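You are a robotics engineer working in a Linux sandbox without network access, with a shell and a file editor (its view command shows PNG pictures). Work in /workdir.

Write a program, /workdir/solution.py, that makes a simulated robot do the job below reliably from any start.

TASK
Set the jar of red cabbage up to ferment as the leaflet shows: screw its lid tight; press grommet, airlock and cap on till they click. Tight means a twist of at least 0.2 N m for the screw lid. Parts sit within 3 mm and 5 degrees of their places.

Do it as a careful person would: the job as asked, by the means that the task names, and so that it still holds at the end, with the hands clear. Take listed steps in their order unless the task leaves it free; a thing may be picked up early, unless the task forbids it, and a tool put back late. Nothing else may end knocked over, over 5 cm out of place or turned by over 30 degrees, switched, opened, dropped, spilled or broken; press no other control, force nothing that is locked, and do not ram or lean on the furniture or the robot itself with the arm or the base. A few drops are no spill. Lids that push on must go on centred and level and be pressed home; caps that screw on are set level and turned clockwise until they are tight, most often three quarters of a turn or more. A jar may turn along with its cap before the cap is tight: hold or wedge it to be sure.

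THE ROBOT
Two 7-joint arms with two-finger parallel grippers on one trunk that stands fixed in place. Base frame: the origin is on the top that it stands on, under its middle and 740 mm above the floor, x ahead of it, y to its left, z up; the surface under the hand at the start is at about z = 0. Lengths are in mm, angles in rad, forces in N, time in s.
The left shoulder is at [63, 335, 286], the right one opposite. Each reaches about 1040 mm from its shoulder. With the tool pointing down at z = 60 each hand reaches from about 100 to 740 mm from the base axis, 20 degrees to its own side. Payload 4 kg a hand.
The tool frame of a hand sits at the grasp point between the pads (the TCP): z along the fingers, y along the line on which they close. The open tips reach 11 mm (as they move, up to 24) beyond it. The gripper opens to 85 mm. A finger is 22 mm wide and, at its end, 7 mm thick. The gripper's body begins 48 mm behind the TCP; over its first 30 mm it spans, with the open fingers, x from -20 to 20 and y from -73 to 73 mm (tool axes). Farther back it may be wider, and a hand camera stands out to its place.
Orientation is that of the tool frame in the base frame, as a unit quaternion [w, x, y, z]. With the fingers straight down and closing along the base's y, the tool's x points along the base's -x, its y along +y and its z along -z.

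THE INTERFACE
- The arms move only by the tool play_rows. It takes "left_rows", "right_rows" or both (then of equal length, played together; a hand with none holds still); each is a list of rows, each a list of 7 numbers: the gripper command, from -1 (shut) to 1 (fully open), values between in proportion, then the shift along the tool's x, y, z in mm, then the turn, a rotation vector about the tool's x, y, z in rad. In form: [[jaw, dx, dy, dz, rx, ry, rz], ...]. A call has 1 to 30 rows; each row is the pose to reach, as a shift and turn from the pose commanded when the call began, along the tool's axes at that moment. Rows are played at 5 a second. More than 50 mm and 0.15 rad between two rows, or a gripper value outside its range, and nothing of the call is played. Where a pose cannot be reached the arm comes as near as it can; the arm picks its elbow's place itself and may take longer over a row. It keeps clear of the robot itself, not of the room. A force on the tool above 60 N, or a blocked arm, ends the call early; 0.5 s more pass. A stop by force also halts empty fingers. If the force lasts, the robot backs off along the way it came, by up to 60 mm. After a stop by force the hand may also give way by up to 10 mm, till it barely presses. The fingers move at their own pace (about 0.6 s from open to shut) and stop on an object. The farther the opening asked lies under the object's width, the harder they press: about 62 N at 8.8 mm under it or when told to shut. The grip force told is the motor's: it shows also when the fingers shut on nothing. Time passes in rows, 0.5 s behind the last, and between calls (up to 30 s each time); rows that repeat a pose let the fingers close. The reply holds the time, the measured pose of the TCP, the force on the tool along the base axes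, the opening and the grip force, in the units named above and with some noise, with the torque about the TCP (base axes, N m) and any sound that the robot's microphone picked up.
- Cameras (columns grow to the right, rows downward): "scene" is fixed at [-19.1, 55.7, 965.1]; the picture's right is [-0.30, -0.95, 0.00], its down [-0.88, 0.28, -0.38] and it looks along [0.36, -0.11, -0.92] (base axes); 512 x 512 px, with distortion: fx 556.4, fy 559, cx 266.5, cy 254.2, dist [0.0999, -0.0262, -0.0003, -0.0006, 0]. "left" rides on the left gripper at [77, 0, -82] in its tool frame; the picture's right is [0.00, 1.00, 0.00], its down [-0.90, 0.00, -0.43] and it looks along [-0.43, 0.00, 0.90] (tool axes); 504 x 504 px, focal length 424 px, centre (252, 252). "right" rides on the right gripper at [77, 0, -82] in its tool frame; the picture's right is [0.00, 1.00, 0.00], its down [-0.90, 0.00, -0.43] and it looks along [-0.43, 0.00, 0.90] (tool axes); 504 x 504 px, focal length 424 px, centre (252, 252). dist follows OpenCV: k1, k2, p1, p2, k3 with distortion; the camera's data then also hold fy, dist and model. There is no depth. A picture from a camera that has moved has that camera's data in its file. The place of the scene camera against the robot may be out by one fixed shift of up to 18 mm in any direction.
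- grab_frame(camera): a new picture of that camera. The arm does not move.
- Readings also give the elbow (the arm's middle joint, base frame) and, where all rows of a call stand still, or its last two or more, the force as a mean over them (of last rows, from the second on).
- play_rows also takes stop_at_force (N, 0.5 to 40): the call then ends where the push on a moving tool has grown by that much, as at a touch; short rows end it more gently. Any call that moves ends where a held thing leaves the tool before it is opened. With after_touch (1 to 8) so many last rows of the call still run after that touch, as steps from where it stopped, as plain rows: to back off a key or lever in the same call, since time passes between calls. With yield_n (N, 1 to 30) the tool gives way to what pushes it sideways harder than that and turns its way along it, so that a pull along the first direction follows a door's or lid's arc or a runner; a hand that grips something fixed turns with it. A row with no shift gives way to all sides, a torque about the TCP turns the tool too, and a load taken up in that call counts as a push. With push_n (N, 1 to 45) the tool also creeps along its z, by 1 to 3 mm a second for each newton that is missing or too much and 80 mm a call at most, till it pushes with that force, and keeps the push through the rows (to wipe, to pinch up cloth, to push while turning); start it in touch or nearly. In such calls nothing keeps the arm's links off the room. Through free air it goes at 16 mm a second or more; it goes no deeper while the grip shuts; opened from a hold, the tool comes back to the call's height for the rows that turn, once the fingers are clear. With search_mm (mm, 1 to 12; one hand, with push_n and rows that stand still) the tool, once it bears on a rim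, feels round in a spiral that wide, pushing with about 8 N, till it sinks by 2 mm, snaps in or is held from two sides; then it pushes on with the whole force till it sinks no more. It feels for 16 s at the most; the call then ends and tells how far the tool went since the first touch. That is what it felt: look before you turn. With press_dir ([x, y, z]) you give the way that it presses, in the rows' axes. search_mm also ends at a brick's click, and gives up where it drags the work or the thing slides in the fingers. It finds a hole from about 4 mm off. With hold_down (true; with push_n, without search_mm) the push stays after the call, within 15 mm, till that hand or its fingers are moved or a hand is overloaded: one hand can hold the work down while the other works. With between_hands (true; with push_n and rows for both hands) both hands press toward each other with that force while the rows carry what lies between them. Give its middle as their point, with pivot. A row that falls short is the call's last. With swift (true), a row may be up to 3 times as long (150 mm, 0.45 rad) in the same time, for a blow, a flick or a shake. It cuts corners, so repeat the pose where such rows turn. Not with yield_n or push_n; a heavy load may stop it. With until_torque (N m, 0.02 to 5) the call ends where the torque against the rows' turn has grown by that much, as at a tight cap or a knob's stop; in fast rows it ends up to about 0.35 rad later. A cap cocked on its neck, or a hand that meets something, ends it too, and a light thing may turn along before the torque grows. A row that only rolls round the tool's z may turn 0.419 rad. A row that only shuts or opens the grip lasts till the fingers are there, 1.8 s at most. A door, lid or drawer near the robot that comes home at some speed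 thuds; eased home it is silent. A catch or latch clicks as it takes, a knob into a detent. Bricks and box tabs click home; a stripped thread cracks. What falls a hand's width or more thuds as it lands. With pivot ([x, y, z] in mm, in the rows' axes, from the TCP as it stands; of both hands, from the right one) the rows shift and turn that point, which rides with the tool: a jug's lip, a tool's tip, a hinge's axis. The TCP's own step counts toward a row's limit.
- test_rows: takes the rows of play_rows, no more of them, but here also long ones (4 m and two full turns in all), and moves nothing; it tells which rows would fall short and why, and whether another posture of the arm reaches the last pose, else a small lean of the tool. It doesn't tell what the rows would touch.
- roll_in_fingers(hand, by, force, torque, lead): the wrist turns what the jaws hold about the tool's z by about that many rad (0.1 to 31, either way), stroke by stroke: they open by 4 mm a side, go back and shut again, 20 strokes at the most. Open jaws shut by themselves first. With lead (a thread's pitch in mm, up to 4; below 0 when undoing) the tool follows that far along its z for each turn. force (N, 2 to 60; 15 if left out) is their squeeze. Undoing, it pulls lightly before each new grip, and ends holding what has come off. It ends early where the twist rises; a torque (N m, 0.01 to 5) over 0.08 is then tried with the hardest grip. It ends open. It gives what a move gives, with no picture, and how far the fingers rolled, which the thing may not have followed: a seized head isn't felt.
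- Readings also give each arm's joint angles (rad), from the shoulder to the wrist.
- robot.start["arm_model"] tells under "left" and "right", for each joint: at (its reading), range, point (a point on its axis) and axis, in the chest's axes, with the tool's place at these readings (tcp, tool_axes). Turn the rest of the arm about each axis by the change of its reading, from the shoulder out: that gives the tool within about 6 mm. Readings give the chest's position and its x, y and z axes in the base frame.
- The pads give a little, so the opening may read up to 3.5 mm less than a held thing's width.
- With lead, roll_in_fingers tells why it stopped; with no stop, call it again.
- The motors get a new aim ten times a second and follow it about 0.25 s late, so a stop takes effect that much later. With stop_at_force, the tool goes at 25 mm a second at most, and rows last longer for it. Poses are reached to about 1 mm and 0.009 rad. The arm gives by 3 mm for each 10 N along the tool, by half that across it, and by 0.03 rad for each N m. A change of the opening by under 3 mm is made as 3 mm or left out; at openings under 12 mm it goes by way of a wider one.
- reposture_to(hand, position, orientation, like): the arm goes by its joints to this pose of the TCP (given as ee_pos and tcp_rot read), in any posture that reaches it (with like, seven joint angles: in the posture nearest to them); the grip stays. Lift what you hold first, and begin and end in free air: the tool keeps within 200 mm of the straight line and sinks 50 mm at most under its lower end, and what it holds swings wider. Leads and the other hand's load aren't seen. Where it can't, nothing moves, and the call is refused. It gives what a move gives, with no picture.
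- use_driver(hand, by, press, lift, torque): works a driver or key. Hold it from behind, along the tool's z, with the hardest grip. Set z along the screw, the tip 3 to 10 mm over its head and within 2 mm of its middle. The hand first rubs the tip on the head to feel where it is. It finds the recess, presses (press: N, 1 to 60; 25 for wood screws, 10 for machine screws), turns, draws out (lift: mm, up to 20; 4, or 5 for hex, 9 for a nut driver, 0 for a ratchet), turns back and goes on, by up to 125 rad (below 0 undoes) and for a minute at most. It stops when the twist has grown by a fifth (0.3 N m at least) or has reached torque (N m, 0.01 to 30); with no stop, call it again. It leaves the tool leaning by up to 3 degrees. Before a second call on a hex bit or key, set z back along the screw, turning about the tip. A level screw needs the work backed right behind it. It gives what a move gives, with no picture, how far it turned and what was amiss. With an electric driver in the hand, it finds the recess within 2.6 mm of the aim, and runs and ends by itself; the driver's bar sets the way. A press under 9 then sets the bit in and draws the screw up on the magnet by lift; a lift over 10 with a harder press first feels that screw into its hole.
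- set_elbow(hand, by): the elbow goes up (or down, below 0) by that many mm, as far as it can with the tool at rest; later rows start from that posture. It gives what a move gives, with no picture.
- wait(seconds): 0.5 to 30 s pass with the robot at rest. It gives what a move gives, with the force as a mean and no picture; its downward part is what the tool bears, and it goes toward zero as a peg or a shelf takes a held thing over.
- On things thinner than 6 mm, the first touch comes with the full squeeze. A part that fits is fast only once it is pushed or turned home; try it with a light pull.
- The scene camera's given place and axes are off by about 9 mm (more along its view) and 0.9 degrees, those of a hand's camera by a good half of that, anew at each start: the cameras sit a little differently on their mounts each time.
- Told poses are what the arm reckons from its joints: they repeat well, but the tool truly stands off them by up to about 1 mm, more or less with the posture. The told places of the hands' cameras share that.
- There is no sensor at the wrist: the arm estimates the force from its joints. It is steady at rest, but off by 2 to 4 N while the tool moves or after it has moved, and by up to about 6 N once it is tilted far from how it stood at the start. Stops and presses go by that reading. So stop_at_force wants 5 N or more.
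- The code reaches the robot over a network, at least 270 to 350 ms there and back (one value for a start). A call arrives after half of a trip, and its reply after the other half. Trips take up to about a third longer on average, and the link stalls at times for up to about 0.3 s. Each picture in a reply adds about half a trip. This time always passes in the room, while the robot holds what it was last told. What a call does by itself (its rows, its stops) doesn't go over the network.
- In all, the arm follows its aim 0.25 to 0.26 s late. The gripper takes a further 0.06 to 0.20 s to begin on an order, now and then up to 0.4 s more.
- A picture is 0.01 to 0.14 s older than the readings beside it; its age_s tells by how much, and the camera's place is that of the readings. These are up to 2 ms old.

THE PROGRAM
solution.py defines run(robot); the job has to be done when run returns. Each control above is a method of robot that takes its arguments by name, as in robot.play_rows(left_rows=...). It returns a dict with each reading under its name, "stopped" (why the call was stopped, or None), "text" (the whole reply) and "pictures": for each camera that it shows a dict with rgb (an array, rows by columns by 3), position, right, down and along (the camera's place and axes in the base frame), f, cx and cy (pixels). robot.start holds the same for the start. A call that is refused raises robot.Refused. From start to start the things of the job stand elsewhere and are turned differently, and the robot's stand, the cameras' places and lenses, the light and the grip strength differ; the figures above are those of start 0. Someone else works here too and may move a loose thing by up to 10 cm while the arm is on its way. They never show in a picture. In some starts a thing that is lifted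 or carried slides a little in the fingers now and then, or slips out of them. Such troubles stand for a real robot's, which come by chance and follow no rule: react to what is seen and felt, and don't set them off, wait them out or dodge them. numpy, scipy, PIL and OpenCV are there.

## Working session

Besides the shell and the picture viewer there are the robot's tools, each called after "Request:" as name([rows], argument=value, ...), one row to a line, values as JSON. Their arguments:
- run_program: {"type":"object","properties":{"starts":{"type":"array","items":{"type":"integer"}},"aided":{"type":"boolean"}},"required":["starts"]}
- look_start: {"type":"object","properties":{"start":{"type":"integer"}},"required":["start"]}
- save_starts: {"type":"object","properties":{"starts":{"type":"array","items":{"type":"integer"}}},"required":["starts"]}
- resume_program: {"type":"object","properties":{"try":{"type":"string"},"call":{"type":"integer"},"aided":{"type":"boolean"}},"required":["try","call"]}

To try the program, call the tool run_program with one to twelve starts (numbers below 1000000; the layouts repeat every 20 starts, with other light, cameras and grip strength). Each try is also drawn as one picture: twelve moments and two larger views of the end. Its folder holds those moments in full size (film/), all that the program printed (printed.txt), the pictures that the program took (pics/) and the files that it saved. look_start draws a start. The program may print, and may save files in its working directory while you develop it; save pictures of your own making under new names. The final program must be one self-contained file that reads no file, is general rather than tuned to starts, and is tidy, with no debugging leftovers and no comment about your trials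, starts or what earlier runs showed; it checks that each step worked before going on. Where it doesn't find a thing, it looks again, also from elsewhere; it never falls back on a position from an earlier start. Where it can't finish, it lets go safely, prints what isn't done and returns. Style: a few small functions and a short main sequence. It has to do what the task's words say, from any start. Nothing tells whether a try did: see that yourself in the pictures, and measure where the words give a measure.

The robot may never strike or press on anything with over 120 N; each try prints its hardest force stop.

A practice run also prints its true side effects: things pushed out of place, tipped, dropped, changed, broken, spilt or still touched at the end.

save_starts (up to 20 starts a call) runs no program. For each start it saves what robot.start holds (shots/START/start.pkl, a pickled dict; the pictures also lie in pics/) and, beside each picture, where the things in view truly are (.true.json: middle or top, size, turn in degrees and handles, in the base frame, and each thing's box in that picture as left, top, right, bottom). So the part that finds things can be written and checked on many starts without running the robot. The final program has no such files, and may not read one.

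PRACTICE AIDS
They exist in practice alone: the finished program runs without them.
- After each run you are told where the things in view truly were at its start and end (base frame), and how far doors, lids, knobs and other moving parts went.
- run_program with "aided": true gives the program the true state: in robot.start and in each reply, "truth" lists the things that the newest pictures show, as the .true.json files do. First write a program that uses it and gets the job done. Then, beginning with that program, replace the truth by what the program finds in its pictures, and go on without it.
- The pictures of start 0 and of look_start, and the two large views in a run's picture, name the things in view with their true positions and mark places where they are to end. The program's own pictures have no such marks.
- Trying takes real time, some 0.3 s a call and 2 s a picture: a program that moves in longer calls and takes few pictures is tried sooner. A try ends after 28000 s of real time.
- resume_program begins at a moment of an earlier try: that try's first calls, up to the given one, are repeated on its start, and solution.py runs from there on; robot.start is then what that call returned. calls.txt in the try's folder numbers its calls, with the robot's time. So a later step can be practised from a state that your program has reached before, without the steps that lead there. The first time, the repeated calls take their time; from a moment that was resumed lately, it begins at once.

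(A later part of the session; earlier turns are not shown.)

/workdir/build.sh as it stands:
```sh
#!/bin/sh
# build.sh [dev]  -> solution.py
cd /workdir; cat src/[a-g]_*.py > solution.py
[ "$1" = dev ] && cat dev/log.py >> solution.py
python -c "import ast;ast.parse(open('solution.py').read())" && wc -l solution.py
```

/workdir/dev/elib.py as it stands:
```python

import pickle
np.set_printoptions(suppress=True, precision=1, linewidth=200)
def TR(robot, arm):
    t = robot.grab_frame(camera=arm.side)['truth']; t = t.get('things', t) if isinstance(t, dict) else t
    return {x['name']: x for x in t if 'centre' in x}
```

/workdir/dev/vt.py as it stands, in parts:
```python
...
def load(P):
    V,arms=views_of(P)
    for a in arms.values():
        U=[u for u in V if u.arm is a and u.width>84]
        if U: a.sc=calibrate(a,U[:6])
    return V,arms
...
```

```bash
cd /workdir; cat dev/log.py; cat > tmp/drift.py <<'E'
import sys,glob,pickle,numpy as np
np.set_printoptions(suppress=True,precision=1,linewidth=200)
for d in sorted(sum((glob.glob(f'/workdir/runs/{r}*') for r in sys.argv[1:]),[])):
    P=pickle.load(open(d+'/pics.pkl','rb')); prev=None; print(d)
    for i,p in enumerate(P):
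        t=p['truth']; t=t.get('things',t) if isinstance(t,dict) else t
        T={x['name']:x for x in t if 'centre' in x}
        ref=T.get('jar of red cabbage')
        if not ref: continue
        on=[k for k in T if k!='jar of red cabbage' and np.hypot(*(np.array(T[k]['centre'])-ref['centre'])[:2])<10 and T[k]['centre'][2]<230]
        s=(tuple(ref['centre'][:2]),ref.get('turn'),)+tuple((tuple(int(v) for v in (np.array(T[k]['centre'])-ref['centre'])[:2]),T[k].get('turn')) if k in on else None for k in ('press grid','stoneware weight'))
        if s!=prev and (s[2] or s[3]): print('  ',i,len(on),on[-1:],s)
        prev=s
E
python tmp/drift.py 077_start172 077_start177 077_start170
```

```text
# ================================================================ DEV ONLY
import pickle, time, traceback
np.set_printoptions(suppress=True, precision=1, linewidth=200)
_L = open('log.txt', 'w'); _PICS = []; _S = {'T': {}, 'n': 0, 'clock': 0, 'scene': None}
def _log(*a): print('%3d %5.0f' % (_S['n'], _S['clock']), *a, file=_L, flush=True)
_TN={'leaflet':'leaflet','drying rest':'drying rest','jar':'jar of red cabbage','press grid':'press grid','weight':'stoneware weight','sealing ring':'sealing ring','screw lid':'screw lid','grommet':'grommet','airlock cup':'airlock cup','float':'float','airlock cap':'airlock cap'}
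_MID={'leaflet':(96.5,0,133),'drying rest':(-65,0,17),'jar':(0,0,70),'press grid':(0,0,15.5),'weight':(0,0,12.5),'sealing ring':(0,0,3.2),'screw lid':(0,0,22),'grommet':(0,0,9),'airlock cup':(0,0,35.5),'float':(0,0,17),'airlock cap':(0,0,7.5)}
_THINGS = (LEAFLET, JAR, REST) + PARTS
def _err(th, W):
    t = _S['T'].get(_TN[th.name])
    return (apply(W, np.array(_MID[th.name], float)) - t['centre'], 'true', t['centre'], 'tilt', t['tilt']) if t else ('?',)
class _Robot:
    def __init__(s, r): s.r = r; s.start = r.start; s.Refused = r.Refused
    def __getattr__(s, name):
        f = getattr(s.r, name)
        def call(**k):
            _S['n'] += 1
            try: rep = f(**k)
            except s.r.Refused as e:
                _log('  REFUSED', name, str(e)[:200]); raise
            _S['clock'] = rep.get('clock', _S['clock'])
            if name == 'grab_frame':
                t = rep.get('truth') or []
                t = t.get('things', t) if isinstance(t, dict) else t
                _S['T'] = {x['name']: x for x in t if 'centre' in x and not (x['name'] == 'leaflet' and not (abs(x['centre'][1]) < 300 and x['centre'][0] < 600))}
                A = [a for a in _S['scene'].arms if a.side == k['camera']][0]
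                p = dict(rep['pictures'][A.side]); p.update(side=A.side, p=A.pose[:3, 3], R=A.pose[:3, :3], w=float(A.width), truth=t, n=_S['n'], load=A.load,
                                                           poses={t.name: w.copy() for t, w in _S['scene'].poses.items()}, stack=[t.name for t in _S['scene'].stack])
                _PICS.append(p)
            else:
                h = k.get('hand') or ('left' if 'left_rows' in k else 'right')
                o = {a: b for a, b in k.items() if a in ('push_n', 'stop_at_force', 'search_mm')}
                x = {a: b for a, b in rep.items() if not a.startswith(('left', 'right', 'chest')) and a not in ('text', 'clock', 'truth', 'pictures', 'stopped')}
                _log('   .', name[:4], h[0], np.array(rep[h + '_ee_pos']), 'F', np.array(rep[h + '_contact_force']), 'Tz', rep[h + '_ft_torque'][2], 'w', rep[h + '_gripper_width'], 'g%d' % rep[h + '_grasp_force'],
                     'q', np.array(rep[h + '_joint angles'])[[2, 6]], ','.join(a[:4] for a in o), rep.get('heard', ''), (rep['stopped'] or '').split('): ')[-1][:(150 if 'search_mm' in k else 36)])
            return rep
        return call
_fit = fit
def fit(shape, where, frame, spread, views, hiders, rounds=12):
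    r = _fit(shape, where, frame, spread, views, hiders, rounds)
    if rounds == 15: _S['two'] = _S.get('two', '') + '/%d' % (100 * r[1])
    return r
_match = match
def match(thing, where, by, views, hiders, rounds=12):
    r = _match(thing, where, by, views, hiders, rounds); _S.pop('two', '')
    if len(views) > 1: _S['sc'] = _S.get('sc', '') + ' %d' % (100 * r[1])
    elif not _S.get('quiet'): _note([thing], where, None, by, r)
    return r
_ca = Scene.check_attitude
def _c(self, part, view):
    _S['quiet'] = 1
    try: _ca(self, part, view)
    finally: _S['quiet'] = 0; _log('attitude', part.name, np.degrees(np.arccos(np.clip(self.poses[part][2, 2], -1, 1))).round(), 'err', *_err(part, self.poses[part]))
Scene.check_attitude = _c
_pg = plan_grip
def plan_grip(scene, part):
    a, h, t = _pg(scene, part); _log('plan', a.side, 'lean %.2f' % np.arctan2(h.pose[0, 2], -h.pose[2, 2]), 'open', h.opening, 'handicap', h.handicap, 'tool z', t[:3, 2] * 10); return a, h, t
_simplest = simplest
def simplest(thing, where, frame, spreads, views, hiders, *m):
    _S['two'] = ''
    r = _simplest(thing, where, frame, spreads, views, hiders, *m)
    if len(views) == 1: _note([thing], where, frame, spreads, r)
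    _S.pop('two', '')
    return r
def _note(th, where, frame, spread, r):
    if 1:
        _log('fit', 'pic%d' % (len(_PICS) - 1), th[0].name, '%.2f' % r[1] + _S.pop('two', ''), 'moved', (r[0] - where)[:3, 3], 'tilt %.1f' % np.degrees(tilt(r[0])), 'err', *_err(th[0], r[0]))
        _PICS[-1].setdefault('fits', []).append((th[0].name, where, frame, spread, r[0], r[1]))
def _wrap(name, owner=None):
    f = getattr(owner, name) if owner else globals()[name]
    def g(*a, **k):
        _log('>>', name, *[getattr(x, 'name', getattr(x, 'side', '')) for x in a])
        try: r = f(*a, **k)
        except Trouble as e:
            _log('!!', name, e); raise
        if isinstance(r, float): _log('<<', name, '%.1f' % r)
        return r
    if owner: setattr(owner, name, g)
    else: globals()[name] = g
for _n in ('take', 'set_on', 'screw', 'press', 'inspect', 'put_back', 'settle_ring', 'centre_float', 'hand_over'):
    if _n in globals(): _wrap(_n)
FINISH = {k: globals()[v.__name__] for k, v in FINISH.items()}
_wrap('survey', Scene)
_search = Scene.search
def _s(self, th, *a):
    r = _search(self, th, *a); W = self.poses.get(th); _log('search', th.name, None if W is None else (apply(W, np.array(_MID[th.name], float)), round(float(np.degrees(tilt(W))))), _S.pop('sc', '')); return r
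Scene.search = _s
_init = Scene.__init__
def _i(self, robot): _init(self, robot); _S['scene'] = self
Scene.__init__ = _i
_run = run
def run(robot):
    try: _run(_Robot(robot))
    except Exception: _log(traceback.format_exc()); print(traceback.format_exc()[-600:])
    finally: pickle.dump(_PICS, open('pics.pkl', 'wb'))
# RESUME = number of parts already on the jar when a try is resumed
import os
def _resume(n, skip):
    global PARTS_TODO
    init = Scene.__init__
    def i(self, robot):
        init(self, robot); self.stack = [JAR] + list(PARTS[:n]); self.fast = set(PARTS[3:min(n, skip)])
        for a in self.arms:
            a.opening = min(85.0, float(a.width))
            if a.pose[2, 3] < 280: a.rise(40)
    Scene.__init__ = i
    fp = fit_part
    globals()['fit_part'] = lambda scene, part: None if part in PARTS[:skip] else fp(scene, part)
def _offset(**offs):
    f = aimed
    def g(tool, load, seat):
        for p in PARTS:
            if abs(seat[2, 3] - p.seat) < 0.01 and p.name.split()[-1] in offs: seat = pose(*offs[p.name.split()[-1]]) @ seat
        return f(tool, load, seat)
    globals()['aimed'] = g
def _upset(*names):
    init = Scene.__init__
    def i(self, robot): init(self, robot); self.upset = {p for p in PARTS if p.name.split()[-1] in names}; self.bounds = (-480, 500)
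    Scene.__init__ = i
def _drops(**odds):
    """Practice only: open the fingers during a lift, to exercise the recovery."""
    todo, play, fp = {}, Arm.play, fit_part
    def fit_p(scene, part):
        if 'part' not in _S:
            rng = np.random.default_rng(int(time.time() * 1000) % 10 ** 9 + os.getpid())
            todo.update({p: rng.uniform(10, 70) if rng.random() < 0.65 else rng.uniform(95, 220)
                         for p in PARTS if rng.random() < odds.get(p.name.split()[-1], 0)})
        _S['part'] = part; return fp(scene, part)
    globals()['fit_part'] = fit_p
    def p(self, steps, **o):
        part = _S.get('part')
        if self.load is not None and part in todo and not o:
            zs = np.array([(self.aim @ pose(*s))[2, 3] for s in steps]); h = self.source[2, 3] + todo[part]
            if zs[-1] > h > self.aim[2, 3]:
                _log('!! TEST DROP', part.name, 'from %.0f up' % todo.pop(part), 'at', self.aim[:2, 3])
                rows = [[min(85, self.width + 8 if z > h else self.opening) / 42.5 - 1, *map(float, s)] for s, z in zip(steps, zs)]
                self.read(self.robot.play_rows(**{self.side + '_rows': rows}), self.aim @ pose(*steps[-1]))
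                return play(self, np.zeros((4, 6)))
        return play(self, steps, **o)
    Arm.play = p
_s0 = Scene.search
def _s1(self, th, *a):
    r = _s0(self, th, *a)
    if th in self.upset:
        for p in _PICS[::-1][:12]:
            t = [x for x in p['truth'] if x['name'] == _TN[th.name] and 'centre' in x]
            if t: _log('   TRUE', th.name, t[0]['centre'], 'tilt', t[0]['tilt']); break
        else: _log('   TRUE', th.name, 'not in view')
    return r
Scene.search = _s1
/workdir/runs/077_start170
   30 1 ['press grid'] ((277.0, -50.0), None, ((0, 0), None), None)
   31 1 ['press grid'] ((277.0, -50.0), None, ((0, 1), None), None)
   50 2 ['stoneware weight'] ((277.0, -50.0), None, ((0, 1), None), ((0, 1), None))
   51 2 ['stoneware weight'] ((277.0, -50.0), None, ((0, 1), None), ((0, 0), None))
   64 4 ['screw lid'] ((277.0, -50.0), None, ((0, 1), None), ((1, 0), None))
   65 4 ['screw lid'] ((278.0, -50.0), None, ((0, 1), None), ((1, 1), None))
/workdir/runs/077_start172
   16 1 ['press grid'] ((332.0, -77.0), None, ((-1, -1), None), None)
   22 2 ['stoneware weight'] ((332.0, -77.0), None, ((-1, -1), None), ((-1, -1), None))
   51 4 ['screw lid'] ((332.0, -77.0), None, ((-1, -2), None), ((-2, -2), None))
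   52 4 ['screw lid'] ((332.0, -78.0), None, ((-1, -1), None), ((-1, -2), None))
   58 5 ['grommet'] ((333.0, -78.0), None, ((2, 1), None), ((2, 1), None))
/workdir/runs/077_start177
   16 1 ['press grid'] ((309.0, -63.0), None, ((-1, 1), None), None)
   36 2 ['stoneware weight'] ((309.0, -63.0), None, ((-1, 1), None), ((-1, 1), None))
   37 2 ['stoneware weight'] ((309.0, -63.0), None, ((-1, 0), None), ((0, 0), None))
   44 3 ['sealing ring'] ((310.0, -64.0), None, ((0, 2), None), ((0, 1), None))
```

```bash
cd /workdir; L=runs/077_start172/log.txt; a=$(grep -an 'pic51 ' $L | head -1 | cut -d: -f1); b=$(grep -an 'pic58 ' $L | tail -1 | cut -d: -f1); sed -n "${a},${b}p" $L | cut -c1-170 | tail -90
```

```text
187   564 fit pic51 screw lid 0.82/82/82 moved [1.3 0.2 4.5] tilt 0.0 err [ 0.  -0.5  2. ] true [332.0, -77.0, 148.0] tilt 0
188   566    . play l [331.5 -77.4 201.7] F [ 0.7  1.7 -0.7] Tz -0.23 w 56.5 g0 q [ 0.  -1.7]   
189   569    . play l [331.7 -77.7 173.8] F [1.  0.1 0.3] Tz -0.16 w 56.5 g0 q [ 0.  -1.7] stop  
190   571    . play l [331.6 -77.5 173.6] F [0.8 0.8 0.2] Tz -0.15 w 38.9 g33 q [ 0.  -1.7]   
191   574    . play l [331.5 -77.5 173.3] F [-5.7  9.4 34.8] Tz -0.21 w 38.9 g34 q [ 0.  -1.7] push  
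192   581    . play l [331.4 -77.6 172.7] F [-4.7 10.4 34.5] Tz 0.05 w 38.9 g33 q [-0.2 -0.8] push  
193   586    . play l [331.6 -77.1 172.1] F [ 2.3  6.3 34.2] Tz 0.05 w 38.9 g33 q [-0.5  0. ] push  
194   591    . play l [332.  -77.6 171.1] F [ 1.1  5.6 37.2] Tz 0.12 w 38.9 g33 q [-0.8  0.9] push  
195   594    . play l [331.9 -77.5 171.2] F [ 3.8 -3.4  1.8] Tz 0.05 w 38.9 g33 q [-0.8  0.9] push  
196   596    . play l [332.  -77.5 171.2] F [-0.3  0.7 -1.1] Tz 0.02 w 56.1 g0 q [-0.8  0.9]   
197   599    . play l [330.  -74.2 200.1] F [ 0.6 -0.1  0.2] Tz -0.02 w 56.1 g0 q [-0.8  0.9]   
198   602    . play l [330.3 -74.  199.8] F [ 1.6  0.5 -0.6] Tz -0.15 w 56.1 g0 q [ 0.8 -1.3]   
199   604    . play l [331.  -78.3 201.7] F [ 1.2  1.1 -0.1] Tz 0.0 w 56.1 g0 q [ 0.8 -1.3]   
200   606    . play l [331.  -78.  173.5] F [ 1.2 -0.5 -0.3] Tz -0.08 w 56.1 g0 q [ 0.8 -1.3] stop  
201   609    . play l [331.  -78.1 173.8] F [ 1.1 -0.8 -0.2] Tz -0.08 w 39.7 g34 q [ 0.8 -1.3]   
202   611    . play l [331.3 -78.2 171.2] F [-6.   6.7 36. ] Tz -0.06 w 39.3 g34 q [ 0.8 -1.3] push  
203   616    . play l [331.3 -77.7 170.5] F [-1.7  8.  34.8] Tz 0.12 w 39.3 g34 q [ 0.5 -0.5] push  
204   621    . play l [331.6 -77.2 170.1] F [-4.4  7.9 37.4] Tz -0.09 w 39.3 g35 q [0.2 0.4] push  
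205   627    . play l [332.3 -77.4 169.5] F [ 2.1  4.1 36.5] Tz 0.01 w 39.3 g34 q [-0.1  1.2] push  
206   629    . play l [331.8 -77.1 169.5] F [ 6.1 -4.4  0.8] Tz -0.03 w 39.3 g34 q [-0.1  1.2] push  
207   632    . play l [332.3 -77.4 169.3] F [ 0.2  1.2 -2.2] Tz -0.02 w 56.1 g0 q [-0.1  1.2]   
208   635    . play l [328.6 -75.8 197.8] F [-0.8  2.1 -2.4] Tz -0.11 w 56.1 g0 q [-0.1  1.2]   
209   638    . play l [328.4 -75.6 197.3] F [ 1.   0.  -1.3] Tz -0.16 w 56.1 g0 q [ 0.7 -1.3]   
210   640    . play l [332.1 -77.2 201.5] F [ 0.5 -0.3  1.3] Tz -0.2 w 56.1 g0 q [ 0.7 -1.3]   
211   643    . play l [331.4 -77.2 173.4] F [ 0.8  0.9 -0.8] Tz -0.18 w 56.1 g0 q [ 0.7 -1.3] stop  
212   645    . play l [332.3 -77.3 173.8] F [ 3.3 -1.6 -0.5] Tz -0.15 w 39.9 g34 q [ 0.7 -1.3]   
213   647    . play l [332.4 -77.3 169.3] F [-4.5  5.6 36. ] Tz 0.09 w 39.7 g34 q [ 0.7 -1.3] push  
214   652    . play l [332.5 -78.1 168.7] F [-2.7  3.2 39. ] Tz -0.02 w 39.7 g35 q [ 0.4 -0.5] push  
215   658    . play l [332.1 -78.3 168. ] F [-0.2  4.9 35.9] Tz -0.08 w 39.7 g34 q [0.1 0.4] push  
216   663    . play l [331.5 -78.4 167.1] F [ 1.5  1.4 37.5] Tz 0.17 w 39.7 g35 q [-0.2  1.2] push  
217   665    . play l [330.8 -77.4 167.6] F [ 3.6 -4.1  0.9] Tz 0.1 w 39.7 g34 q [-0.2  1.2] push  
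218   668    . play l [331.3 -78.3 167.3] F [ 1.2 -0.1  0.2] Tz 0.07 w 56.7 g0 q [-0.2  1.2]   
219   671    . play l [329.1 -73.6 195.5] F [-0.3 -0.2 -0.9] Tz -0.01 w 56.7 g0 q [-0.2  1.2]   
220   674    . play l [328.7 -73.9 195.8] F [ 2.  -0.2 -0.9] Tz -0.05 w 56.7 g0 q [ 0.7 -1.3]   
221   676    . play l [331.6 -78.1 202.1] F [ 1.1  0.6 -2.3] Tz -0.07 w 56.7 g0 q [ 0.7 -1.3]   
222   679    . play l [331.3 -78.4 173.8] F [ 1.3  1.9 -0.1] Tz -0.03 w 56.7 g0 q [ 0.7 -1.3] stop  
223   681    . play l [331.  -78.5 174.1] F [ 0.4  2.1 -0.2] Tz -0.09 w 39.9 g34 q [ 0.7 -1.3]   
224   683    . play l [331.2 -78.4 167.2] F [-7.9  7.8 37.4] Tz -0.09 w 39.9 g35 q [ 0.7 -1.3] push  
225   687    . play l [330.9 -78.  166.9] F [ 1.5 -0.4 -1.6] Tz -0.31 w 39.9 g34 q [ 0.6 -0.9] push  the torque grew by the amount asked;
226   689    . play l [331.  -78.2 166.9] F [-6.4  9.1 36.5] Tz -0.19 w 39.9 g35 q [ 0.6 -0.9] push  
227   691    . play l [331.1 -78.2 166.9] F [-6.4  7.4 35.1] Tz 0.61 w 39.9 g34 q [ 0.6 -0.9] push  
228   693    . play l [331.1 -78.1 166.9] F [ 0.4 -0.9  2. ] Tz 0.48 w 39.9 g34 q [ 0.6 -0.9] push  
229   695    . play l [331.3 -78.  166.1] F [ 2.3 -0.2  0.2] Tz -0.06 w 55.6 g0 q [ 0.5 -0.9]   
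230   698    . play l [331.  -78.2 196.3] F [ 0.8 -0.4 -1.4] Tz -0.12 w 56.1 g0 q [ 0.6 -0.9]   
230   698 >> inspect  left screw lid 
231   701    . play l [330.9 -78.6 339.5] F [-0.4  0.5 -3. ] Tz -0.09 w 55.6 g0 q [ 0.6 -1. ]   
232   704    . repo l [330.7 -77.8 340.2] F [ 2.3  1.2 -2.2] Tz 0.0 w 56.1 g0 q [ 0. -0.]   
233   707    . play l [330.6 -77.8 219.1] F [ 1.  -0.3 -0.1] Tz -0.13 w 85.3 g0 q [-0. -0.]   
234   707 fit pic52 screw lid 0.70 moved [ 1.3 -0.2  0. ] tilt 0.0 err [0.  0.1 0. ] true [332.0, -78.0, 142.0] tilt 0
234   707 fit pic52 screw lid 0.74/74/75 moved [ 0.2 -0.3  1. ] tilt 0.0 err [ 0.3 -0.2  1. ] true [332.0, -78.0, 142.0] tilt 0
234   707 >> take  grommet
234   707 plan right lean 0.00 open 40 handicap 0.0 tool z [  0.  -0. -10.]
235   712    . play l [330.4 -77.5 340.6] F [ 1.6 -0.2 -1.5] Tz -0.07 w 85.3 g0 q [-0. -0.]   
236   720    . repo l [ 60.  640.2 379.5] F [ 0.7 -0.4 -0.9] Tz 0.08 w 85.3 g0 q [ 0.4 -0. ]   
237   726    . repo r [368.2  24.  339.9] F [ 0.9  0.1 -1.9] Tz 0.17 w 85.3 g0 q [-0.   0.5]   
238   735    . play r [368.5  23.8 150.2] F [ 1.3  0.6 -0.8] Tz -0.06 w 39.7 g0 q [-0.   0.5] stop  
239   735 fit pic53 grommet 0.72 moved [ 1.5 -0.1  0. ] tilt 0.0 err [-0.4  0.3  0. ] true [370.0, 23.0, 36.0] tilt 0
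240   739    . play r [369.1  23.5  90.1] F [ 3.4 -0.5 -2. ] Tz 0.16 w 39.7 g0 q [-0.   0.5] stop  
241   739 fit pic54 grommet 0.74 moved [ 0.1 -0.3  0. ] tilt 0.0 err [-0.3  0.   0. ] true [370.0, 23.0, 36.0] tilt 0
242   741    . play r [370.   22.4  87.9] F [ 2.7 -0.4 -1.8] Tz 0.31 w 39.7 g0 q [-0.   0.5]   
243   744    . play r [369.8  22.3  59.7] F [ 3.5  0.5 -1.9] Tz 0.13 w 39.7 g0 q [-0.   0.5] stop  
244   746    . play r [370.   22.5  60.2] F [ 3.6  0.7 -0.9] Tz 0.14 w 20.8 g9 q [-0.   0.5]   
245   748    . play r [369.8  23.  150.5] F [ 0.6 -0.8 -2. ] Tz 0.04 w 20.8 g8 q [-0.   0.4]   
245   748 >> set_on  right grommet
246   748 fit pic55 grommet 0.59/59/61 moved [-0.4 -0.  -1.3] tilt 0.5 err [-1.2 -1.3 -0.9] true [371.0, 24.0, 126.0] tilt 0
247   751    . play r [369.7  22.5 275.2] F [ 1.4  0.5 -1.6] Tz 0.04 w 20.8 g8 q [-0.   0.5]   
248   754    . play r [ 318.2 -131.2  274.7] F [ 1.6  0.2 -2.1] Tz 0.16 w 20.8 g8 q [0.  0.7]   
249   754 fit pic56 grommet 0.67/67/69 moved [-0.  -0.6 -0.7] tilt 0.0 err [-0.5 -1.1 -1.9] true [319.0, -131.0, 251.0] tilt 0
249   754 fit pic56 screw lid 0.73 moved [0.  0.3 0. ] tilt 0.0 err [0.1 0.5 0. ] true [332.0, -78.0, 142.0] tilt 0
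250   756    . play r [332.6 -76.8 213.3] F [ 0.1  1.4 -0.3] Tz -0.05 w 24.8 g20 q [-0.   0.6]   
251   756 fit pic57 grommet 0.70/70/72 moved [0.2 0.8 1.3] tilt 0.8 err [-0.1 -0.3 -1. ] true [333.0, -77.0, 190.0] tilt 0
251   756 fit pic57 screw lid 0.51 moved [ 0.5 -0.1  0. ] tilt 0.0 err [0.5 0.4 0. ] true [332.0, -78.0, 142.0] tilt 0
252   758    . play r [333.3 -77.9 210.8] F [1.1 1.5 0.8] Tz -0.07 w 26.0 g22 q [-0.   0.6]   
253   760    . play r [332.8 -78.1 197.1] F [ 0.9  0.5 -0.1] Tz -0.1 w 26.0 g21 q [-0.   0.6] stop  the force on the tool changed by as 
254   762    . play r [332.8 -78.1 197.1] F [ 1.3 -0.3  0.1] Tz 0.22 w 26.0 g21 q [-0.   0.6] stop  the force on the tool changed by as 
255   778    . play r [332.  -78.6 190. ] F [ 2.5  0.6 -0.8] Tz 0.16 w 26.0 g22 q [-0.   0.5] push,sear  it sank and bears again, or is held from two sides; the commanded
256   780    . play r [332.  -78.6 190. ] F [ 2.7  0.3 -1.9] Tz 0.16 w 34.0 g0 q [-0.   0.5]   
257   781    . play r [332.1 -78.7 222. ] F [ 2.7 -0.6 -1.1] Tz -0.02 w 34.0 g0 q [-0.   0.6]   
257   781 >> press  right grommet
257   781 >> inspect  right grommet  
258   784    . play r [331.9 -79.3 339.8] F [ 1.3  1.8 -2.3] Tz 0.1 w 34.0 g0 q [-0.1  0.6]   
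259   786    . repo r [332.  -77.8 340. ] F [ 1.6  0.3 -0.6] Tz 0.07 w 34.0 g0 q [-0.  0.]   
260   788    . play r [332.3 -77.7 232.7] F [-0.3  0.2 -0.8] Tz 0.05 w 85.3 g0 q [-0. -0.]   
261   788 fit pic58 screw lid 0.60 moved [ 0.3 -0.1  0. ] tilt 0.0 err [-0.1  0.4  0. ] true [333.0, -78.0, 142.0] tilt 0
261   788 fit pic58 grommet 0.73/73/73 moved [0.6 0.2 1.4] tilt 0.0 err [0.4 0.6 0.9] true [333.0, -78.0, 168.0] tilt 0
```

```bash
cd /workdir; python tmp/drift.py 077_start168 077_start169 077_start171 077_start173 077_start174 077_start176 077_start178 | cut -c1-150; python - <<'E'
import pickle
P=pickle.load(open('/workdir/runs/077_start172/pics.pkl','rb'))
t=P[58]['truth']
for x in t: print(x)
E
```

```text
/workdir/runs/077_start168
   30 1 ['press grid'] ((321.0, -73.0), None, ((0, 0), None), None)
   50 2 ['stoneware weight'] ((321.0, -73.0), None, ((0, 0), None), ((0, 1), None))
   51 2 ['stoneware weight'] ((321.0, -73.0), None, ((0, 0), None), ((-1, 0), None))
   65 4 ['screw lid'] ((322.0, -74.0), None, ((0, 1), None), ((0, 1), None))
/workdir/runs/077_start169
   16 1 ['press grid'] ((306.0, 48.0), None, ((0, 0), None), None)
   17 1 ['press grid'] ((306.0, 48.0), None, ((-1, 0), None), None)
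   36 2 ['stoneware weight'] ((306.0, 48.0), None, ((-1, 0), None), ((-1, 1), None))
   37 2 ['stoneware weight'] ((306.0, 48.0), None, ((-1, 0), None), ((0, 0), None))
   65 4 ['screw lid'] ((305.0, 50.0), None, ((-1, 1), None), ((0, 0), None))
   72 5 ['grommet'] ((305.0, 50.0), None, ((-1, 1), None), ((0, 1), None))
   75 4 ['grommet'] ((305.0, 50.0), None, ((-1, 1), None), None)
   76 5 ['grommet'] ((305.0, 50.0), None, ((-1, 1), None), ((0, 1), None))
   77 4 ['grommet'] ((305.0, 50.0), None, ((-1, 1), None), None)
   78 5 ['grommet'] ((305.0, 50.0), None, ((-1, 1), None), ((0, 1), None))
   79 4 ['grommet'] ((305.0, 50.0), None, ((-1, 1), None), None)
   95 5 ['airlock cup'] ((305.0, 50.0), None, ((0, 1), None), None)
/workdir/runs/077_start171
   16 1 ['press grid'] ((326.0, -54.0), None, ((0, 1), None), None)
   17 1 ['press grid'] ((326.0, -54.0), None, ((0, 0), None), None)
   22 2 ['stoneware weight'] ((326.0, -54.0), None, ((0, 0), None), ((0, 0), None))
   23 2 ['stoneware weight'] ((326.0, -54.0), None, ((0, 0), None), ((0, -1), None))
   37 4 ['screw lid'] ((327.0, -52.0), None, ((0, 0), None), ((0, -1), None))
   43 5 ['grommet'] ((327.0, -52.0), None, ((0, 0), None), ((0, 0), None))
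/workdir/runs/077_start173
   31 1 ['press grid'] ((278.0, -98.0), None, ((-1, -1), None), None)
   32 1 ['press grid'] ((278.0, -98.0), None, ((0, 0), None), None)
   52 2 ['stoneware weight'] ((278.0, -98.0), None, ((0, 0), None), ((0, 0), None))
   53 2 ['stoneware weight'] ((278.0, -98.0), None, ((0, 0), None), ((-1, 0), None))
   80 4 ['screw lid'] ((278.0, -98.0), None, ((0, 0), None), ((-1, -1), None))
   81 4 ['screw lid'] ((277.0, -98.0), None, ((0, 0), None), ((-1, 0), None))
/workdir/runs/077_start174
   16 1 ['press grid'] ((340.0, -56.0), None, ((-1, 1), None), None)
   17 1 ['press grid'] ((340.0, -56.0), None, ((-2, 0), None), None)
   22 2 ['stoneware weight'] ((340.0, -56.0), None, ((-2, 0), None), ((-1, 0), None))
   23 2 ['stoneware weight'] ((340.0, -56.0), None, ((-1, 0), None), ((0, 0), None))
   29 3 ['sealing ring'] ((340.0, -56.0), None, ((-1, 0), None), ((-1, 0), None))
   50 4 ['screw lid'] ((340.0, -56.0), None, ((-1, -1), None), ((-1, -1), None))
   58 5 ['grommet'] ((340.0, -56.0), None, ((-1, -1), None), ((0, -1), None))
/workdir/runs/077_start176
   16 1 ['press grid'] ((302.0, -60.0), None, ((-1, 1), None), None)
   22 2 ['stoneware weight'] ((302.0, -60.0), None, ((-1, 1), None), ((-1, 0), None))
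   23 2 ['stoneware weight'] ((302.0, -60.0), None, ((0, 0), None), ((0, 0), None))
   37 4 ['screw lid'] ((303.0, -60.0), None, ((0, 0), None), ((-1, 0), None))
   57 5 ['grommet'] ((303.0, -60.0), None, ((0, 0), None), ((0, 0), None))
/workdir/runs/077_start178
   16 1 ['press grid'] ((285.0, -114.0), None, ((0, 0), None), None)
   37 2 ['stoneware weight'] ((285.0, -114.0), None, ((0, 0), None), ((0, 0), None))
   52 4 ['screw lid'] ((285.0, -115.0), None, ((0, 1), None), ((0, 1), None))
   123 8 ['airlock cap'] ((285.0, -115.0), None, ((0, 0), None), ((0, 0), None))
{'name': 'jar of red cabbage', 'centre': [333.0, -78.0, 70.0], 'size': [116.0, 116.0, 140.0], 'yaw': -84.0, 'tilt': 0, 'foot_top_z': [0.0, 140.0]}
{'name': 'press grid', 'centre': [335.0, -77.0, 121.0], 'size': [58.0, 58.0, 31.0], 'yaw': 27.0, 'tilt': 0, 'foot_top_z': [105.0, 136.0]}
{'name': 'stoneware weight', 'centre': [335.0, -77.0, 122.0], 'size': [56.0, 56.0, 25.0], 'yaw': -128.0, 'tilt': 0, 'foot_top_z': [109.0, 134.0]}
{'name': 'sealing ring', 'centre': [333.0, -78.0, 137.0], 'size': [77.0, 77.0, 6.0], 'yaw': -94.0, 'tilt': 0, 'foot_top_z': [134.0, 141.0]}
{'name': 'float', 'centre': [153.0, 191.0, 17.0], 'size': [22.0, 22.0, 34.0], 'yaw': -82.0, 'tilt': 0, 'foot_top_z': [0.0, 34.0]}
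{'name': 'screw lid', 'centre': [333.0, -78.0, 142.0], 'size': [86.0, 86.0, 44.0], 'yaw': -104.0, 'tilt': 0, 'foot_top_z': [120.0, 164.0]}
{'name': 'grommet', 'centre': [333.0, -78.0, 168.0], 'size': [26.0, 25.0, 18.0], 'yaw': -91.0, 'tilt': 0, 'foot_top_z': [159.0, 177.0]}
{'name': 'airlock cup', 'centre': [165.0, 123.0, 18.0], 'size': [36.0, 36.0, 71.0], 'yaw': 10.0, 'tilt': 90, 'foot_top_z': [0.0, 36.0]}
{'name': 'airlock cap', 'centre': [272.0, 148.0, 8.0], 'size': [43.0, 43.0, 15.0], 'yaw': -20.0, 'tilt': 0, 'foot_top_z': [0.0, 15.0]}
{'name': 'drying rest', 'centre': [305.0, 50.0, 17.0], 'size': [90.0, 190.0, 34.0], 'yaw': -90.0, 'tilt': 0, 'foot_top_z': [0.0, 34.0]}
{'name': 'leaflet', 'centre': [521.0, 42.0, 133.0], 'size': [420.0, 193.0, 265.0], 'yaw': -92.0, 'tilt': 0, 'foot_top_z': [0.0, 265.0]}
{'name': 'new burr', 'centre': [220.0, -460.0, 41.0], 'size': [44.0, 44.0, 82.0], 'yaw': -90.0, 'tilt': 0, 'foot_top_z': [0.0, 82.0]}
```

```bash
cd /workdir; cat > tmp/long.py <<'E'
import sys,glob
for d in sorted(glob.glob(f'/workdir/runs/{sys.argv[1]}*')):
    rows=[l.split() for l in open(d+'/calls.txt') if l[0].isdigit()]
    t=[float(r[1]) for r in rows]; out=[]
    for i in range(1,len(rows)):
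        if rows[i][3]=='play_rows' and t[i]-t[i-1]>7.5 and rows[i-1][3]=='play_rows' and rows[i-2][3]=='play_rows': out.append('%s:%.0f'%(rows[i][0],t[i]-t[i-1]))
    print(d[-3:],len(rows),out)
E
python tmp/long.py 078; for d in runs/077*; do echo $d $(grep -a 'push,sear' $d/log.txt | awk '{print $1}'); done; python tmp/long.py 077
```

```text
224 347 ['213:8', '256:20']
225 505 []
226 343 []
227 380 ['216:18']
228 343 ['151:8']
229 338 []
230 460 ['72:17']
231 348 ['213:17']
232 347 []
233 389 ['248:17', '367:9']
runs/077_start168
runs/077_start169
runs/077_start170 291
runs/077_start171 214 407
runs/077_start172 255
runs/077_start173
runs/077_start174
runs/077_start176 255 411
runs/077_start177 335
runs/077_start178 486
168 677 []
169 552 []
170 514 []
171 429 []
172 462 ['192:8', '255:16']
173 554 []
174 421 []
176 431 []
177 503 []
178 508 ['485:18']
```

```bash
cd /workdir; ls runs | sed 's/_start.*//' | sort -u | tr '\n' ' '; ls runs/072_start157 runs/067_start144 | head -20; du -sh runs; nproc; free -g; cat src/f_plan.py
```

```text
002 003 004 005 006 007 008 009 010 011 012 013 014 015 016 017 018 019 020 021 022 023 024 025 026 027 028 029 030 031 032 033 034 035 036 037 038 039 040 041 042 043 044 045 046 047 048 049 050 051 052 053 054 055 056 057 058 059 060 061 062 063 064 065 066 067 068 069 070 071 072 073 074 075 076 077 078 runs/067_start144:
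calls.txt
film.png
log.txt
printed.txt
solution.py

runs/072_start157:
calls.txt
film.png
log.txt
printed.txt
solution.py
2.5G	runs
2
               total        used        free      shared  buff/cache   available
Mem:               3           0           2           0           1           3
Swap:              0           0           0

# ---------------------------------------------------------------- choosing how to hold the hand

LOOK_RISE = 90.0
WORST_STRAIN = 10.0
MEETING = (390.0, 0.0, 420.0)   # where one hand holds a part out to the other
STAND_OFF = 100.0


def hand_balls(opening):
    """The hand as balls (x, y, z, radius) in the tool's frame."""
    balls = [(83, 0, -95, 24), (0, 0, -63, 20)] + [(0, 0, z, 46) for z in range(-125, -330, -40)]
    for side in (-1, 1):
        balls += [(55, 28 * side, -150, 22), (0, 25 * side, -63, 20), (0, side * (43 + 0.12 * opening), -63, 20)]
        for behind, radius in ((3.5, 3.5), (12, 3.5), (22, 6.5), (38, 9), (59, 15)):
            balls += [(x * max(0, 11 - radius), side * (opening / 2 + radius), fingertip(opening) - behind, radius)
                      for x in (-1, 0, 1)]
    return np.array(balls)


def surroundings(scene, arm, *but):
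    """What a hand has to keep off: the things, the table, the other arm and the neighbours' places."""
    sides = [where[1, 3] for where in scene.poses.values()]
    return scene.solids(*but) + [
        Solid(pose(z=-50), 2000, 2000, 50), Solid(pose(60, -330 * arm.sign, 400), 68, 400),
        Solid(pose(350, min(sides) - 220, 0), 250, 100, 270), Solid(pose(350, max(sides) + 260, 0), 250, 100, 270),
        Solid(pose(700, 0, 0), 60, 2000, 270)]


def rooms(tool, stops, balls, solids):
    """How near the hand comes to each solid on a way through some places, its attitude kept."""
    way = np.vstack([np.linspace(start, end, 7) for start, end in zip(stops, stops[1:])])
    points = way[:, None] + balls[:, :3] @ tool[:3, :3].T
    return np.array([np.min(solid.distance(points) - balls[:, 3]) for solid in solids])


def strain(arm, tool, balls, solids):
    """How awkward it is to come down to a pose: joints near their limits, little room, a leaning hand."""
    stops = tool, raised(tool, LOOK_RISE), arm.above(tool)
    margin = min(arm.posture(stop)[1] for stop in stops)
    if margin < 0.04:
        return np.inf
    room = rooms(tool, [stop[:3, 3] for stop in stops], balls, solids)
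    return np.sum(np.exp(-room / 10) + 1.5 * np.maximum(0, 1.8 - room)) + 0.05 / margin + 0.5 * tilt(tool)


def approaches(arm, where, hold, opening, solids):
    """The tool's poses round a part's axis that are at hold in the part's frame, each with its strain."""
    balls, tools = hand_balls(opening), [where @ pose(rz=yaw) @ hold for yaw in YAWS]
    return [(cost, tool) for tool in tools if (cost := strain(arm, tool, balls, solids)) < WORST_STRAIN]


def turn_between(one, other):
    return np.arccos(np.clip((np.sum(one[:3, :3] * other[:3, :3]) - 1) / 2, -1, 1))


def nearest(tool, choices):
    """The easiest of some approaches for a tool that comes from a pose, and its cost."""
    return min(((cost + 0.4 * turn_between(tool, other), other) for cost, other in choices),
               key=lambda pair: pair[0], default=(np.inf, None))


@dataclass(frozen=True)
class Hold:
    """A way to grip a part."""
    pose: np.ndarray            # of the tool, in the part's frame
    width: float                # of the part between the fingers
    opening: float              # of the fingers as they come
    handicap: float
    spare: bool


def holds_on(part):
    """The ways to grip a part, with the fingers wide or only just open enough."""
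    grips = [(y, z + 6 * abs(np.sin(lean)), part.width, part.bite, lean, 1.5 * rank + 0.25 * order, False)
             for rank, (y, z) in enumerate(part.pinches) for order, lean in enumerate(part.leans)]
    grips += [(*part.spare, 6, lean, 8 + 0.2 * order, True) for order, lean in enumerate(SPARE_LEANS) if part.spare]
    return [Hold(pointing((0, y, z), 0, lean) @ pose(z=bite - fingertip(width)), width, width + gap, cost + more, spare)
            for y, z, width, bite, lean, cost, spare in grips for gap, more in ((14, 0), (7, 1.5))]


def settings(scene, arm, part, hold):
    """The approaches with which a tool that is at a pose in a part's frame can set it on the jar."""
    return approaches(arm, scene.seat(part), hold, part.width + 8, surroundings(scene, arm, part, *scene.stack))


def staleness(scene, arm, tool):
    """A handicap for a grip that is like one already tried."""
    return sum(np.exp(-turn_between(tool, other) - length((tool - other)[:3, 3]) / 50)
               for user, other in scene.grips if user is arm)


def plan_grip(scene, part):
    """The arm, the hold and the tool's pose that suit best both where the part lies and where it is to go."""
    options = []
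    for arm, hold in product(scene.arms, holds_on(part)):
        around = surroundings(scene, arm, part, *(scene.stack if scene.over_jar(part) else ()))
        takings = approaches(arm, scene.poses[part], hold.pose, hold.opening, around)
        ways = takings and not hold.spare and settings(scene, arm, part, hold.pose)
        options += [(hold.handicap + cost + staleness(scene, arm, tool) + (0 if hold.spare else nearest(tool, ways)[0]),
                     arm, hold, tool) for cost, tool in takings]
    cost, *choice = min(options, key=lambda option: option[0], default=[np.inf])
    if cost == np.inf:
        scene.doubt(part)
        raise Trouble(f"no room to take the {part.name}")
    return choice


def gap_between(balls, others, where):
    """The least room between two sets of balls, the second of which is at a pose."""
    return np.min(length(balls[:, None, :3] - apply(where, others[:, :3]), axis=-1) - balls[:, 3:] - others[:, 3])


def awkwardness(arm, tool):
    """How awkward it is to come along the fingers to a pose in the air."""
    margin = min(arm.posture(stop)[1] for stop in (tool, tool @ pose(z=-STAND_OFF)))
    return 0.2 / margin + tool[1, 2] * arm.sign if margin > 0.1 and tool[2, 2] < 0.15 else np.inf


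def plan_hand_over(scene, giver, part):
    """The pose at which one hand holds a part out, a hold for the other and its tool's pose in the part's frame."""
    taker, options, own = scene.other(giver), [], hand_balls(giver.width)
    offers = [pose(*MEETING, rz=heading - giver.sign * np.pi / 2) @ pose(ry=np.pi / 2 + dip) @ pose(rz=roll)
              for heading in (-0.6, 0, 0.6) for dip in (0, 0.7, 1.3) for roll in YAWS[::3]]
    offers = [(cost, offer) for offer in offers if (cost := awkwardness(giver, offer)) < np.inf]
    for hold in (hold for hold in holds_on(part) if not hold.spare):
        onward = min((cost for cost, _ in settings(scene, taker, part, hold.pose)), default=np.inf)
        for on_part in turned(hold.pose, YAWS[::3]):
            gap = min(gap_between(own, hand_balls(opening), giver.load @ on_part @ pose(z=-back))
                      for opening, back in ((hold.width, 0), (hold.opening, 0), (hold.opening, 25), (hold.opening, 60)))
            if gap > 1.5 and onward < np.inf:
                options += [(hold.handicap + onward + 6 / gap + cost + awkwardness(taker, offer @ giver.load @ on_part),
                             offer, hold, on_part) for cost, offer in offers]
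    cost, *choice = min(options, key=lambda option: option[0], default=[np.inf])
    if cost == np.inf:
        raise Trouble("no way to hand it over")
    return choice


def vantage(scene, part, tool, view):
    """A pose near one over the jar from which the camera sees past the fingers and the part to what that goes on."""
    if tilt(tool) < 0.55:
        return tool @ pose(-55, 0, -62)
    arm, base, where = view.arm, part.base.shape, scene.poses[part.base]

    def cost(stop):
        shown = len(trace(base, where, where, view.moved_to(stop), part.shape.solids(stop @ arm.load))[0])
        return (strain(arm, stop, hand_balls(part.width), surroundings(scene, arm, part))
                + length((stop - tool)[:3, 3]) / 100 + 2 * turn_between(stop, tool) - min(shown, 160) / 25)

    return min((tool @ pose(ry=-dip * np.sign(tool[2, 0])) @ pose(0, y, z)
                for dip in (0, 0.5) for y in (-90, -60, 60, 90) for z in (0, -50, -100, -150)), key=cost)


def carry(scene, arm, part, target):
    """Bring a part to a pose of the tool: straight across where the way is free, else by way of travelling height."""
    corner = raised(arm.aim, max(0.0, target[2, 3] - arm.aim[2, 3]))
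    balls = np.vstack([hand_balls(part.width), np.r_[apply(arm.load, part.face * UP), 45]])
    way = [raised(target, 15) * share + corner * (1 - share) for share in np.linspace(0, 1, 6)]
    if (turn_between(corner, target) < 0.3 and min(arm.posture(stop)[1] for stop in way) > 0.03 and
            rooms(corner, [corner[:3, 3], target[:3, 3]], balls, surroundings(scene, arm, part)).min() > 10):
        arm.glide(corner)
    else:
        arm.swing(arm.above(target))
    arm.glide(target)
```

```bash
cd /workdir; awk 'NR>=120{printf "%s:%.1f%s ", $1, $2-p, ($4=="play_rows"?"":($4=="grab_frame"?"G":"R"))} {p=$2}' runs/078_start228/calls.txt; echo; cat dev/res.sh; cat dev/exp.sh; ls runs/078_start228/film
```

```text
120:2.4 121:0.3G 122:3.5 123:6.8R 124:10.0R 125:9.3 126:0.4G 127:3.6 128:0.4G 129:1.7 130:2.8 131:2.0 132:2.0 133:0.4G 134:2.5 135:2.9 136:0.3G 137:2.1 138:0.3G 139:1.7 140:3.1 141:1.8 142:1.6 143:2.3 144:1.2R 145:2.2 146:0.3G 147:1.7 148:2.9 149:2.0 150:2.4 151:8.4 152:4.9 153:4.8 154:2.4 155:2.3 156:2.8 157:3.4 158:1.4 159:2.8 160:2.1 161:2.4 162:4.9 163:4.8 164:4.8 165:2.4 166:2.3 167:2.8 168:3.6 169:1.4 170:2.9 171:1.8 172:2.4 173:4.9 174:4.8 175:4.8 176:2.4 177:2.5 178:2.8 179:3.5 180:1.5 181:2.8 182:2.0 183:2.5 184:3.5 185:2.4 186:1.6 187:2.4 188:2.1 189:2.9 190:2.4 191:3.8R 192:2.3 193:0.3G 194:5.0 195:10.1R 196:6.8R 197:8.7 198:0.3G 199:3.6 200:0.4G 201:1.7 202:2.8 203:2.0 204:2.0 205:0.3G 206:2.5 207:2.9 208:0.3G 209:2.1 210:0.3G 211:1.7 212:2.1 213:1.4 214:5.4 215:1.9 216:1.6 217:2.2 218:3.3R 219:2.0 220:0.4G 221:2.2 222:2.0 223:1.4 224:1.4 225:1.4 226:1.5 227:1.4 228:1.4 229:2.5 230:2.8 231:1.8 232:1.1R 233:2.1 234:0.3G 235:5.0 236:2.5R 237:9.8 238:0.3G 239:4.3 240:0.4G 241:1.6 242:2.9 243:1.8 244:2.0 245:0.4G 246:3.2 247:7.3R 248:1.8 249:0.3G 250:2.9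 251:0.3G 252:1.8 253:3.5 254:1.9 255:1.6 256:2.0 257:8.2R 258:1.6 259:0.3G 260:2.3 261:2.2 262:1.4 263:1.5 264:1.4 265:1.4 266:1.5 267:1.4 268:1.9 269:2.6 270:2.8 271:1.6 272:1.1R 273:1.9 274:0.3G 275:5.1 276:4.7R 277:9.1 278:0.3G 279:3.7 280:0.3G 281:1.6 282:2.8 283:1.9 284:2.0 285:0.3G 286:3.1 287:3.4 288:0.4G 289:2.1 290:0.3G 291:1.8 292:3.9 293:1.8 294:1.9 295:1.4 296:5.6R 297:1.9 298:0.3G 299:2.1 300:1.1R 301:1.8 302:0.4G 303:3.6 304:3.0R 305:10.0 306:0.3G 307:3.6 308:0.4G 309:1.6 310:2.8 311:2.1 312:2.0 313:0.3G 314:3.1 315:3.8 316:0.4G 317:2.3 318:0.3G 319:1.7 320:2.4 321:1.8 322:1.8 323:1.7 324:1.8 325:3.3R 326:1.7 327:0.3G 328:1.7 329:2.1 330:1.5 331:1.4 332:1.4 333:1.4 334:1.5 335:1.4 336:2.4 337:2.9 338:1.4 339:1.1R 340:1.6 341:0.3G 342:2.0 343:6.7R 
#!/bin/sh
# res.sh N SKIP : dev build that begins with N parts on the jar and skips the first SKIP parts
cd /workdir; ./build.sh dev >/dev/null; echo "_resume($1, $2)" >> solution.py; python -c "import solution"
#!/bin/sh
cd /workdir; cat src/[a-g]_*.py dev/elib.py $1 > solution.py
00_0s.png
01_34s.png
02_76s.png
03_145s.png
04_185s.png
05_239s.png
06_305s.png
07_385s.png
08_481s.png
09_601s.png
10_748s.png
11_881s.png
```

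View /workdir/runs/078_start228/film.png

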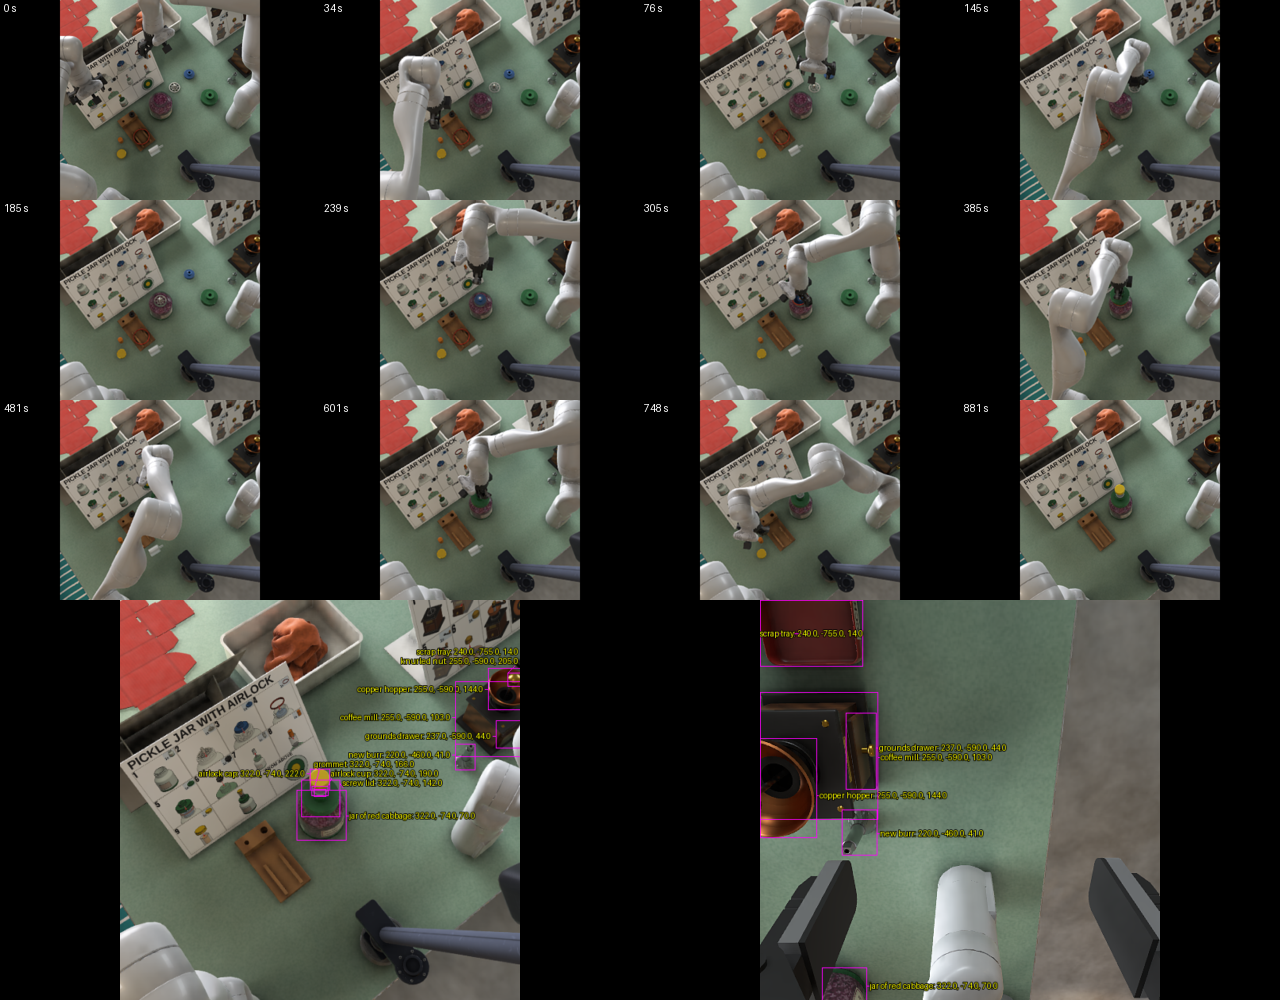

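```bash
cd /workdir
cat > solution.py <<'E'
def run(robot):
    t = robot.start.get("truth")
    t = t.get("things", t) if isinstance(t, dict) else t
    for x in t or []:
        if x["name"].split()[-1] in ("cabbage", "grid", "weight", "lid", "ring"):
            print(x["name"], x["centre"], x.get("yaw"), x.get("tilt"))
E
```

```text
(no output)
```

Request:
resume_program(try="078_start228", call=193, aided=true)

```text
start 228: the program ran to its end; ended at 539 s after 0 calls; force stops 0; side effects: none; picture: runs/079_start228/film.png
truly, at the start (base frame, mm): jar of red cabbage middle [321.0, -73.0, 70.0], turned -92.0 degrees; press grid middle [373.0, -202.0, 16.0], turned -74.0 degrees; stoneware weight middle [384.0, -309.0, 13.0], turned 98.0 degrees; sealing ring middle [262.0, 86.0, 19.0], turned -89.0 degrees; float middle [308.0, 173.0, 17.0], turned -101.0 degrees; screw lid middle [218.0, -301.0, 22.0], turned -82.0 degrees; grommet middle [372.0, 61.0, 36.0], turned -89.0 degrees; airlock cup middle [171.0, 66.0, 18.0], turned 84.0 degrees; airlock cap middle [255.0, 205.0, 8.0], turned 87.0 degrees; leaflet middle [529.0, 30.0, 133.0], turned -90.0 degrees; drying rest middle [307.0, 87.0, 17.0], turned -89.0 degrees; leaflet middle [721.0, 80.0, 133.0], turned 90.0 degrees
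truly, at the end (base frame, mm): jar of red cabbage middle [322.0, -74.0, 70.0], turned -92.0 degrees; stoneware weight middle [324.0, -76.0, 122.0], turned 99.0 degrees; float middle [308.0, 173.0, 17.0], turned -101.0 degrees; screw lid middle [322.0, -74.0, 142.0], turned 89.0 degrees; grommet middle [372.0, 61.0, 36.0], turned -89.0 degrees; airlock cup middle [171.0, 66.0, 18.0], turned 84.0 degrees; airlock cap middle [255.0, 205.0, 8.0], turned 87.0 degrees; leaflet middle [529.0, 30.0, 133.0], turned -90.0 degrees; drying rest middle [307.0, 87.0, 17.0], turned -89.0 degrees; knurled nut middle [255.0, -590.0, 205.0], turned -90.0 degrees; copper hopper middle [255.0, -590.0, 144.0], turned -90.0 degrees; coffee mill middle [255.0, -590.0, 103.0], turned -90.0 degrees; grounds drawer middle [237.0, -590.0, 44.0], turned -90.0 degrees; scrap tray middle [240.0, -755.0, 14.0], turned -90.0 degrees; new burr middle [220.0, -460.0, 41.0], turned -90.0 degrees
jar of red cabbage [322.0, -74.0, 70.0] -92.0 0
press grid [324.0, -75.0, 121.0] -75.0 0
stoneware weight [324.0, -76.0, 122.0] 99.0 0
sealing ring [321.0, -75.0, 137.0] -88.0 0
screw lid [322.0, -74.0, 142.0] 89.0 0
```

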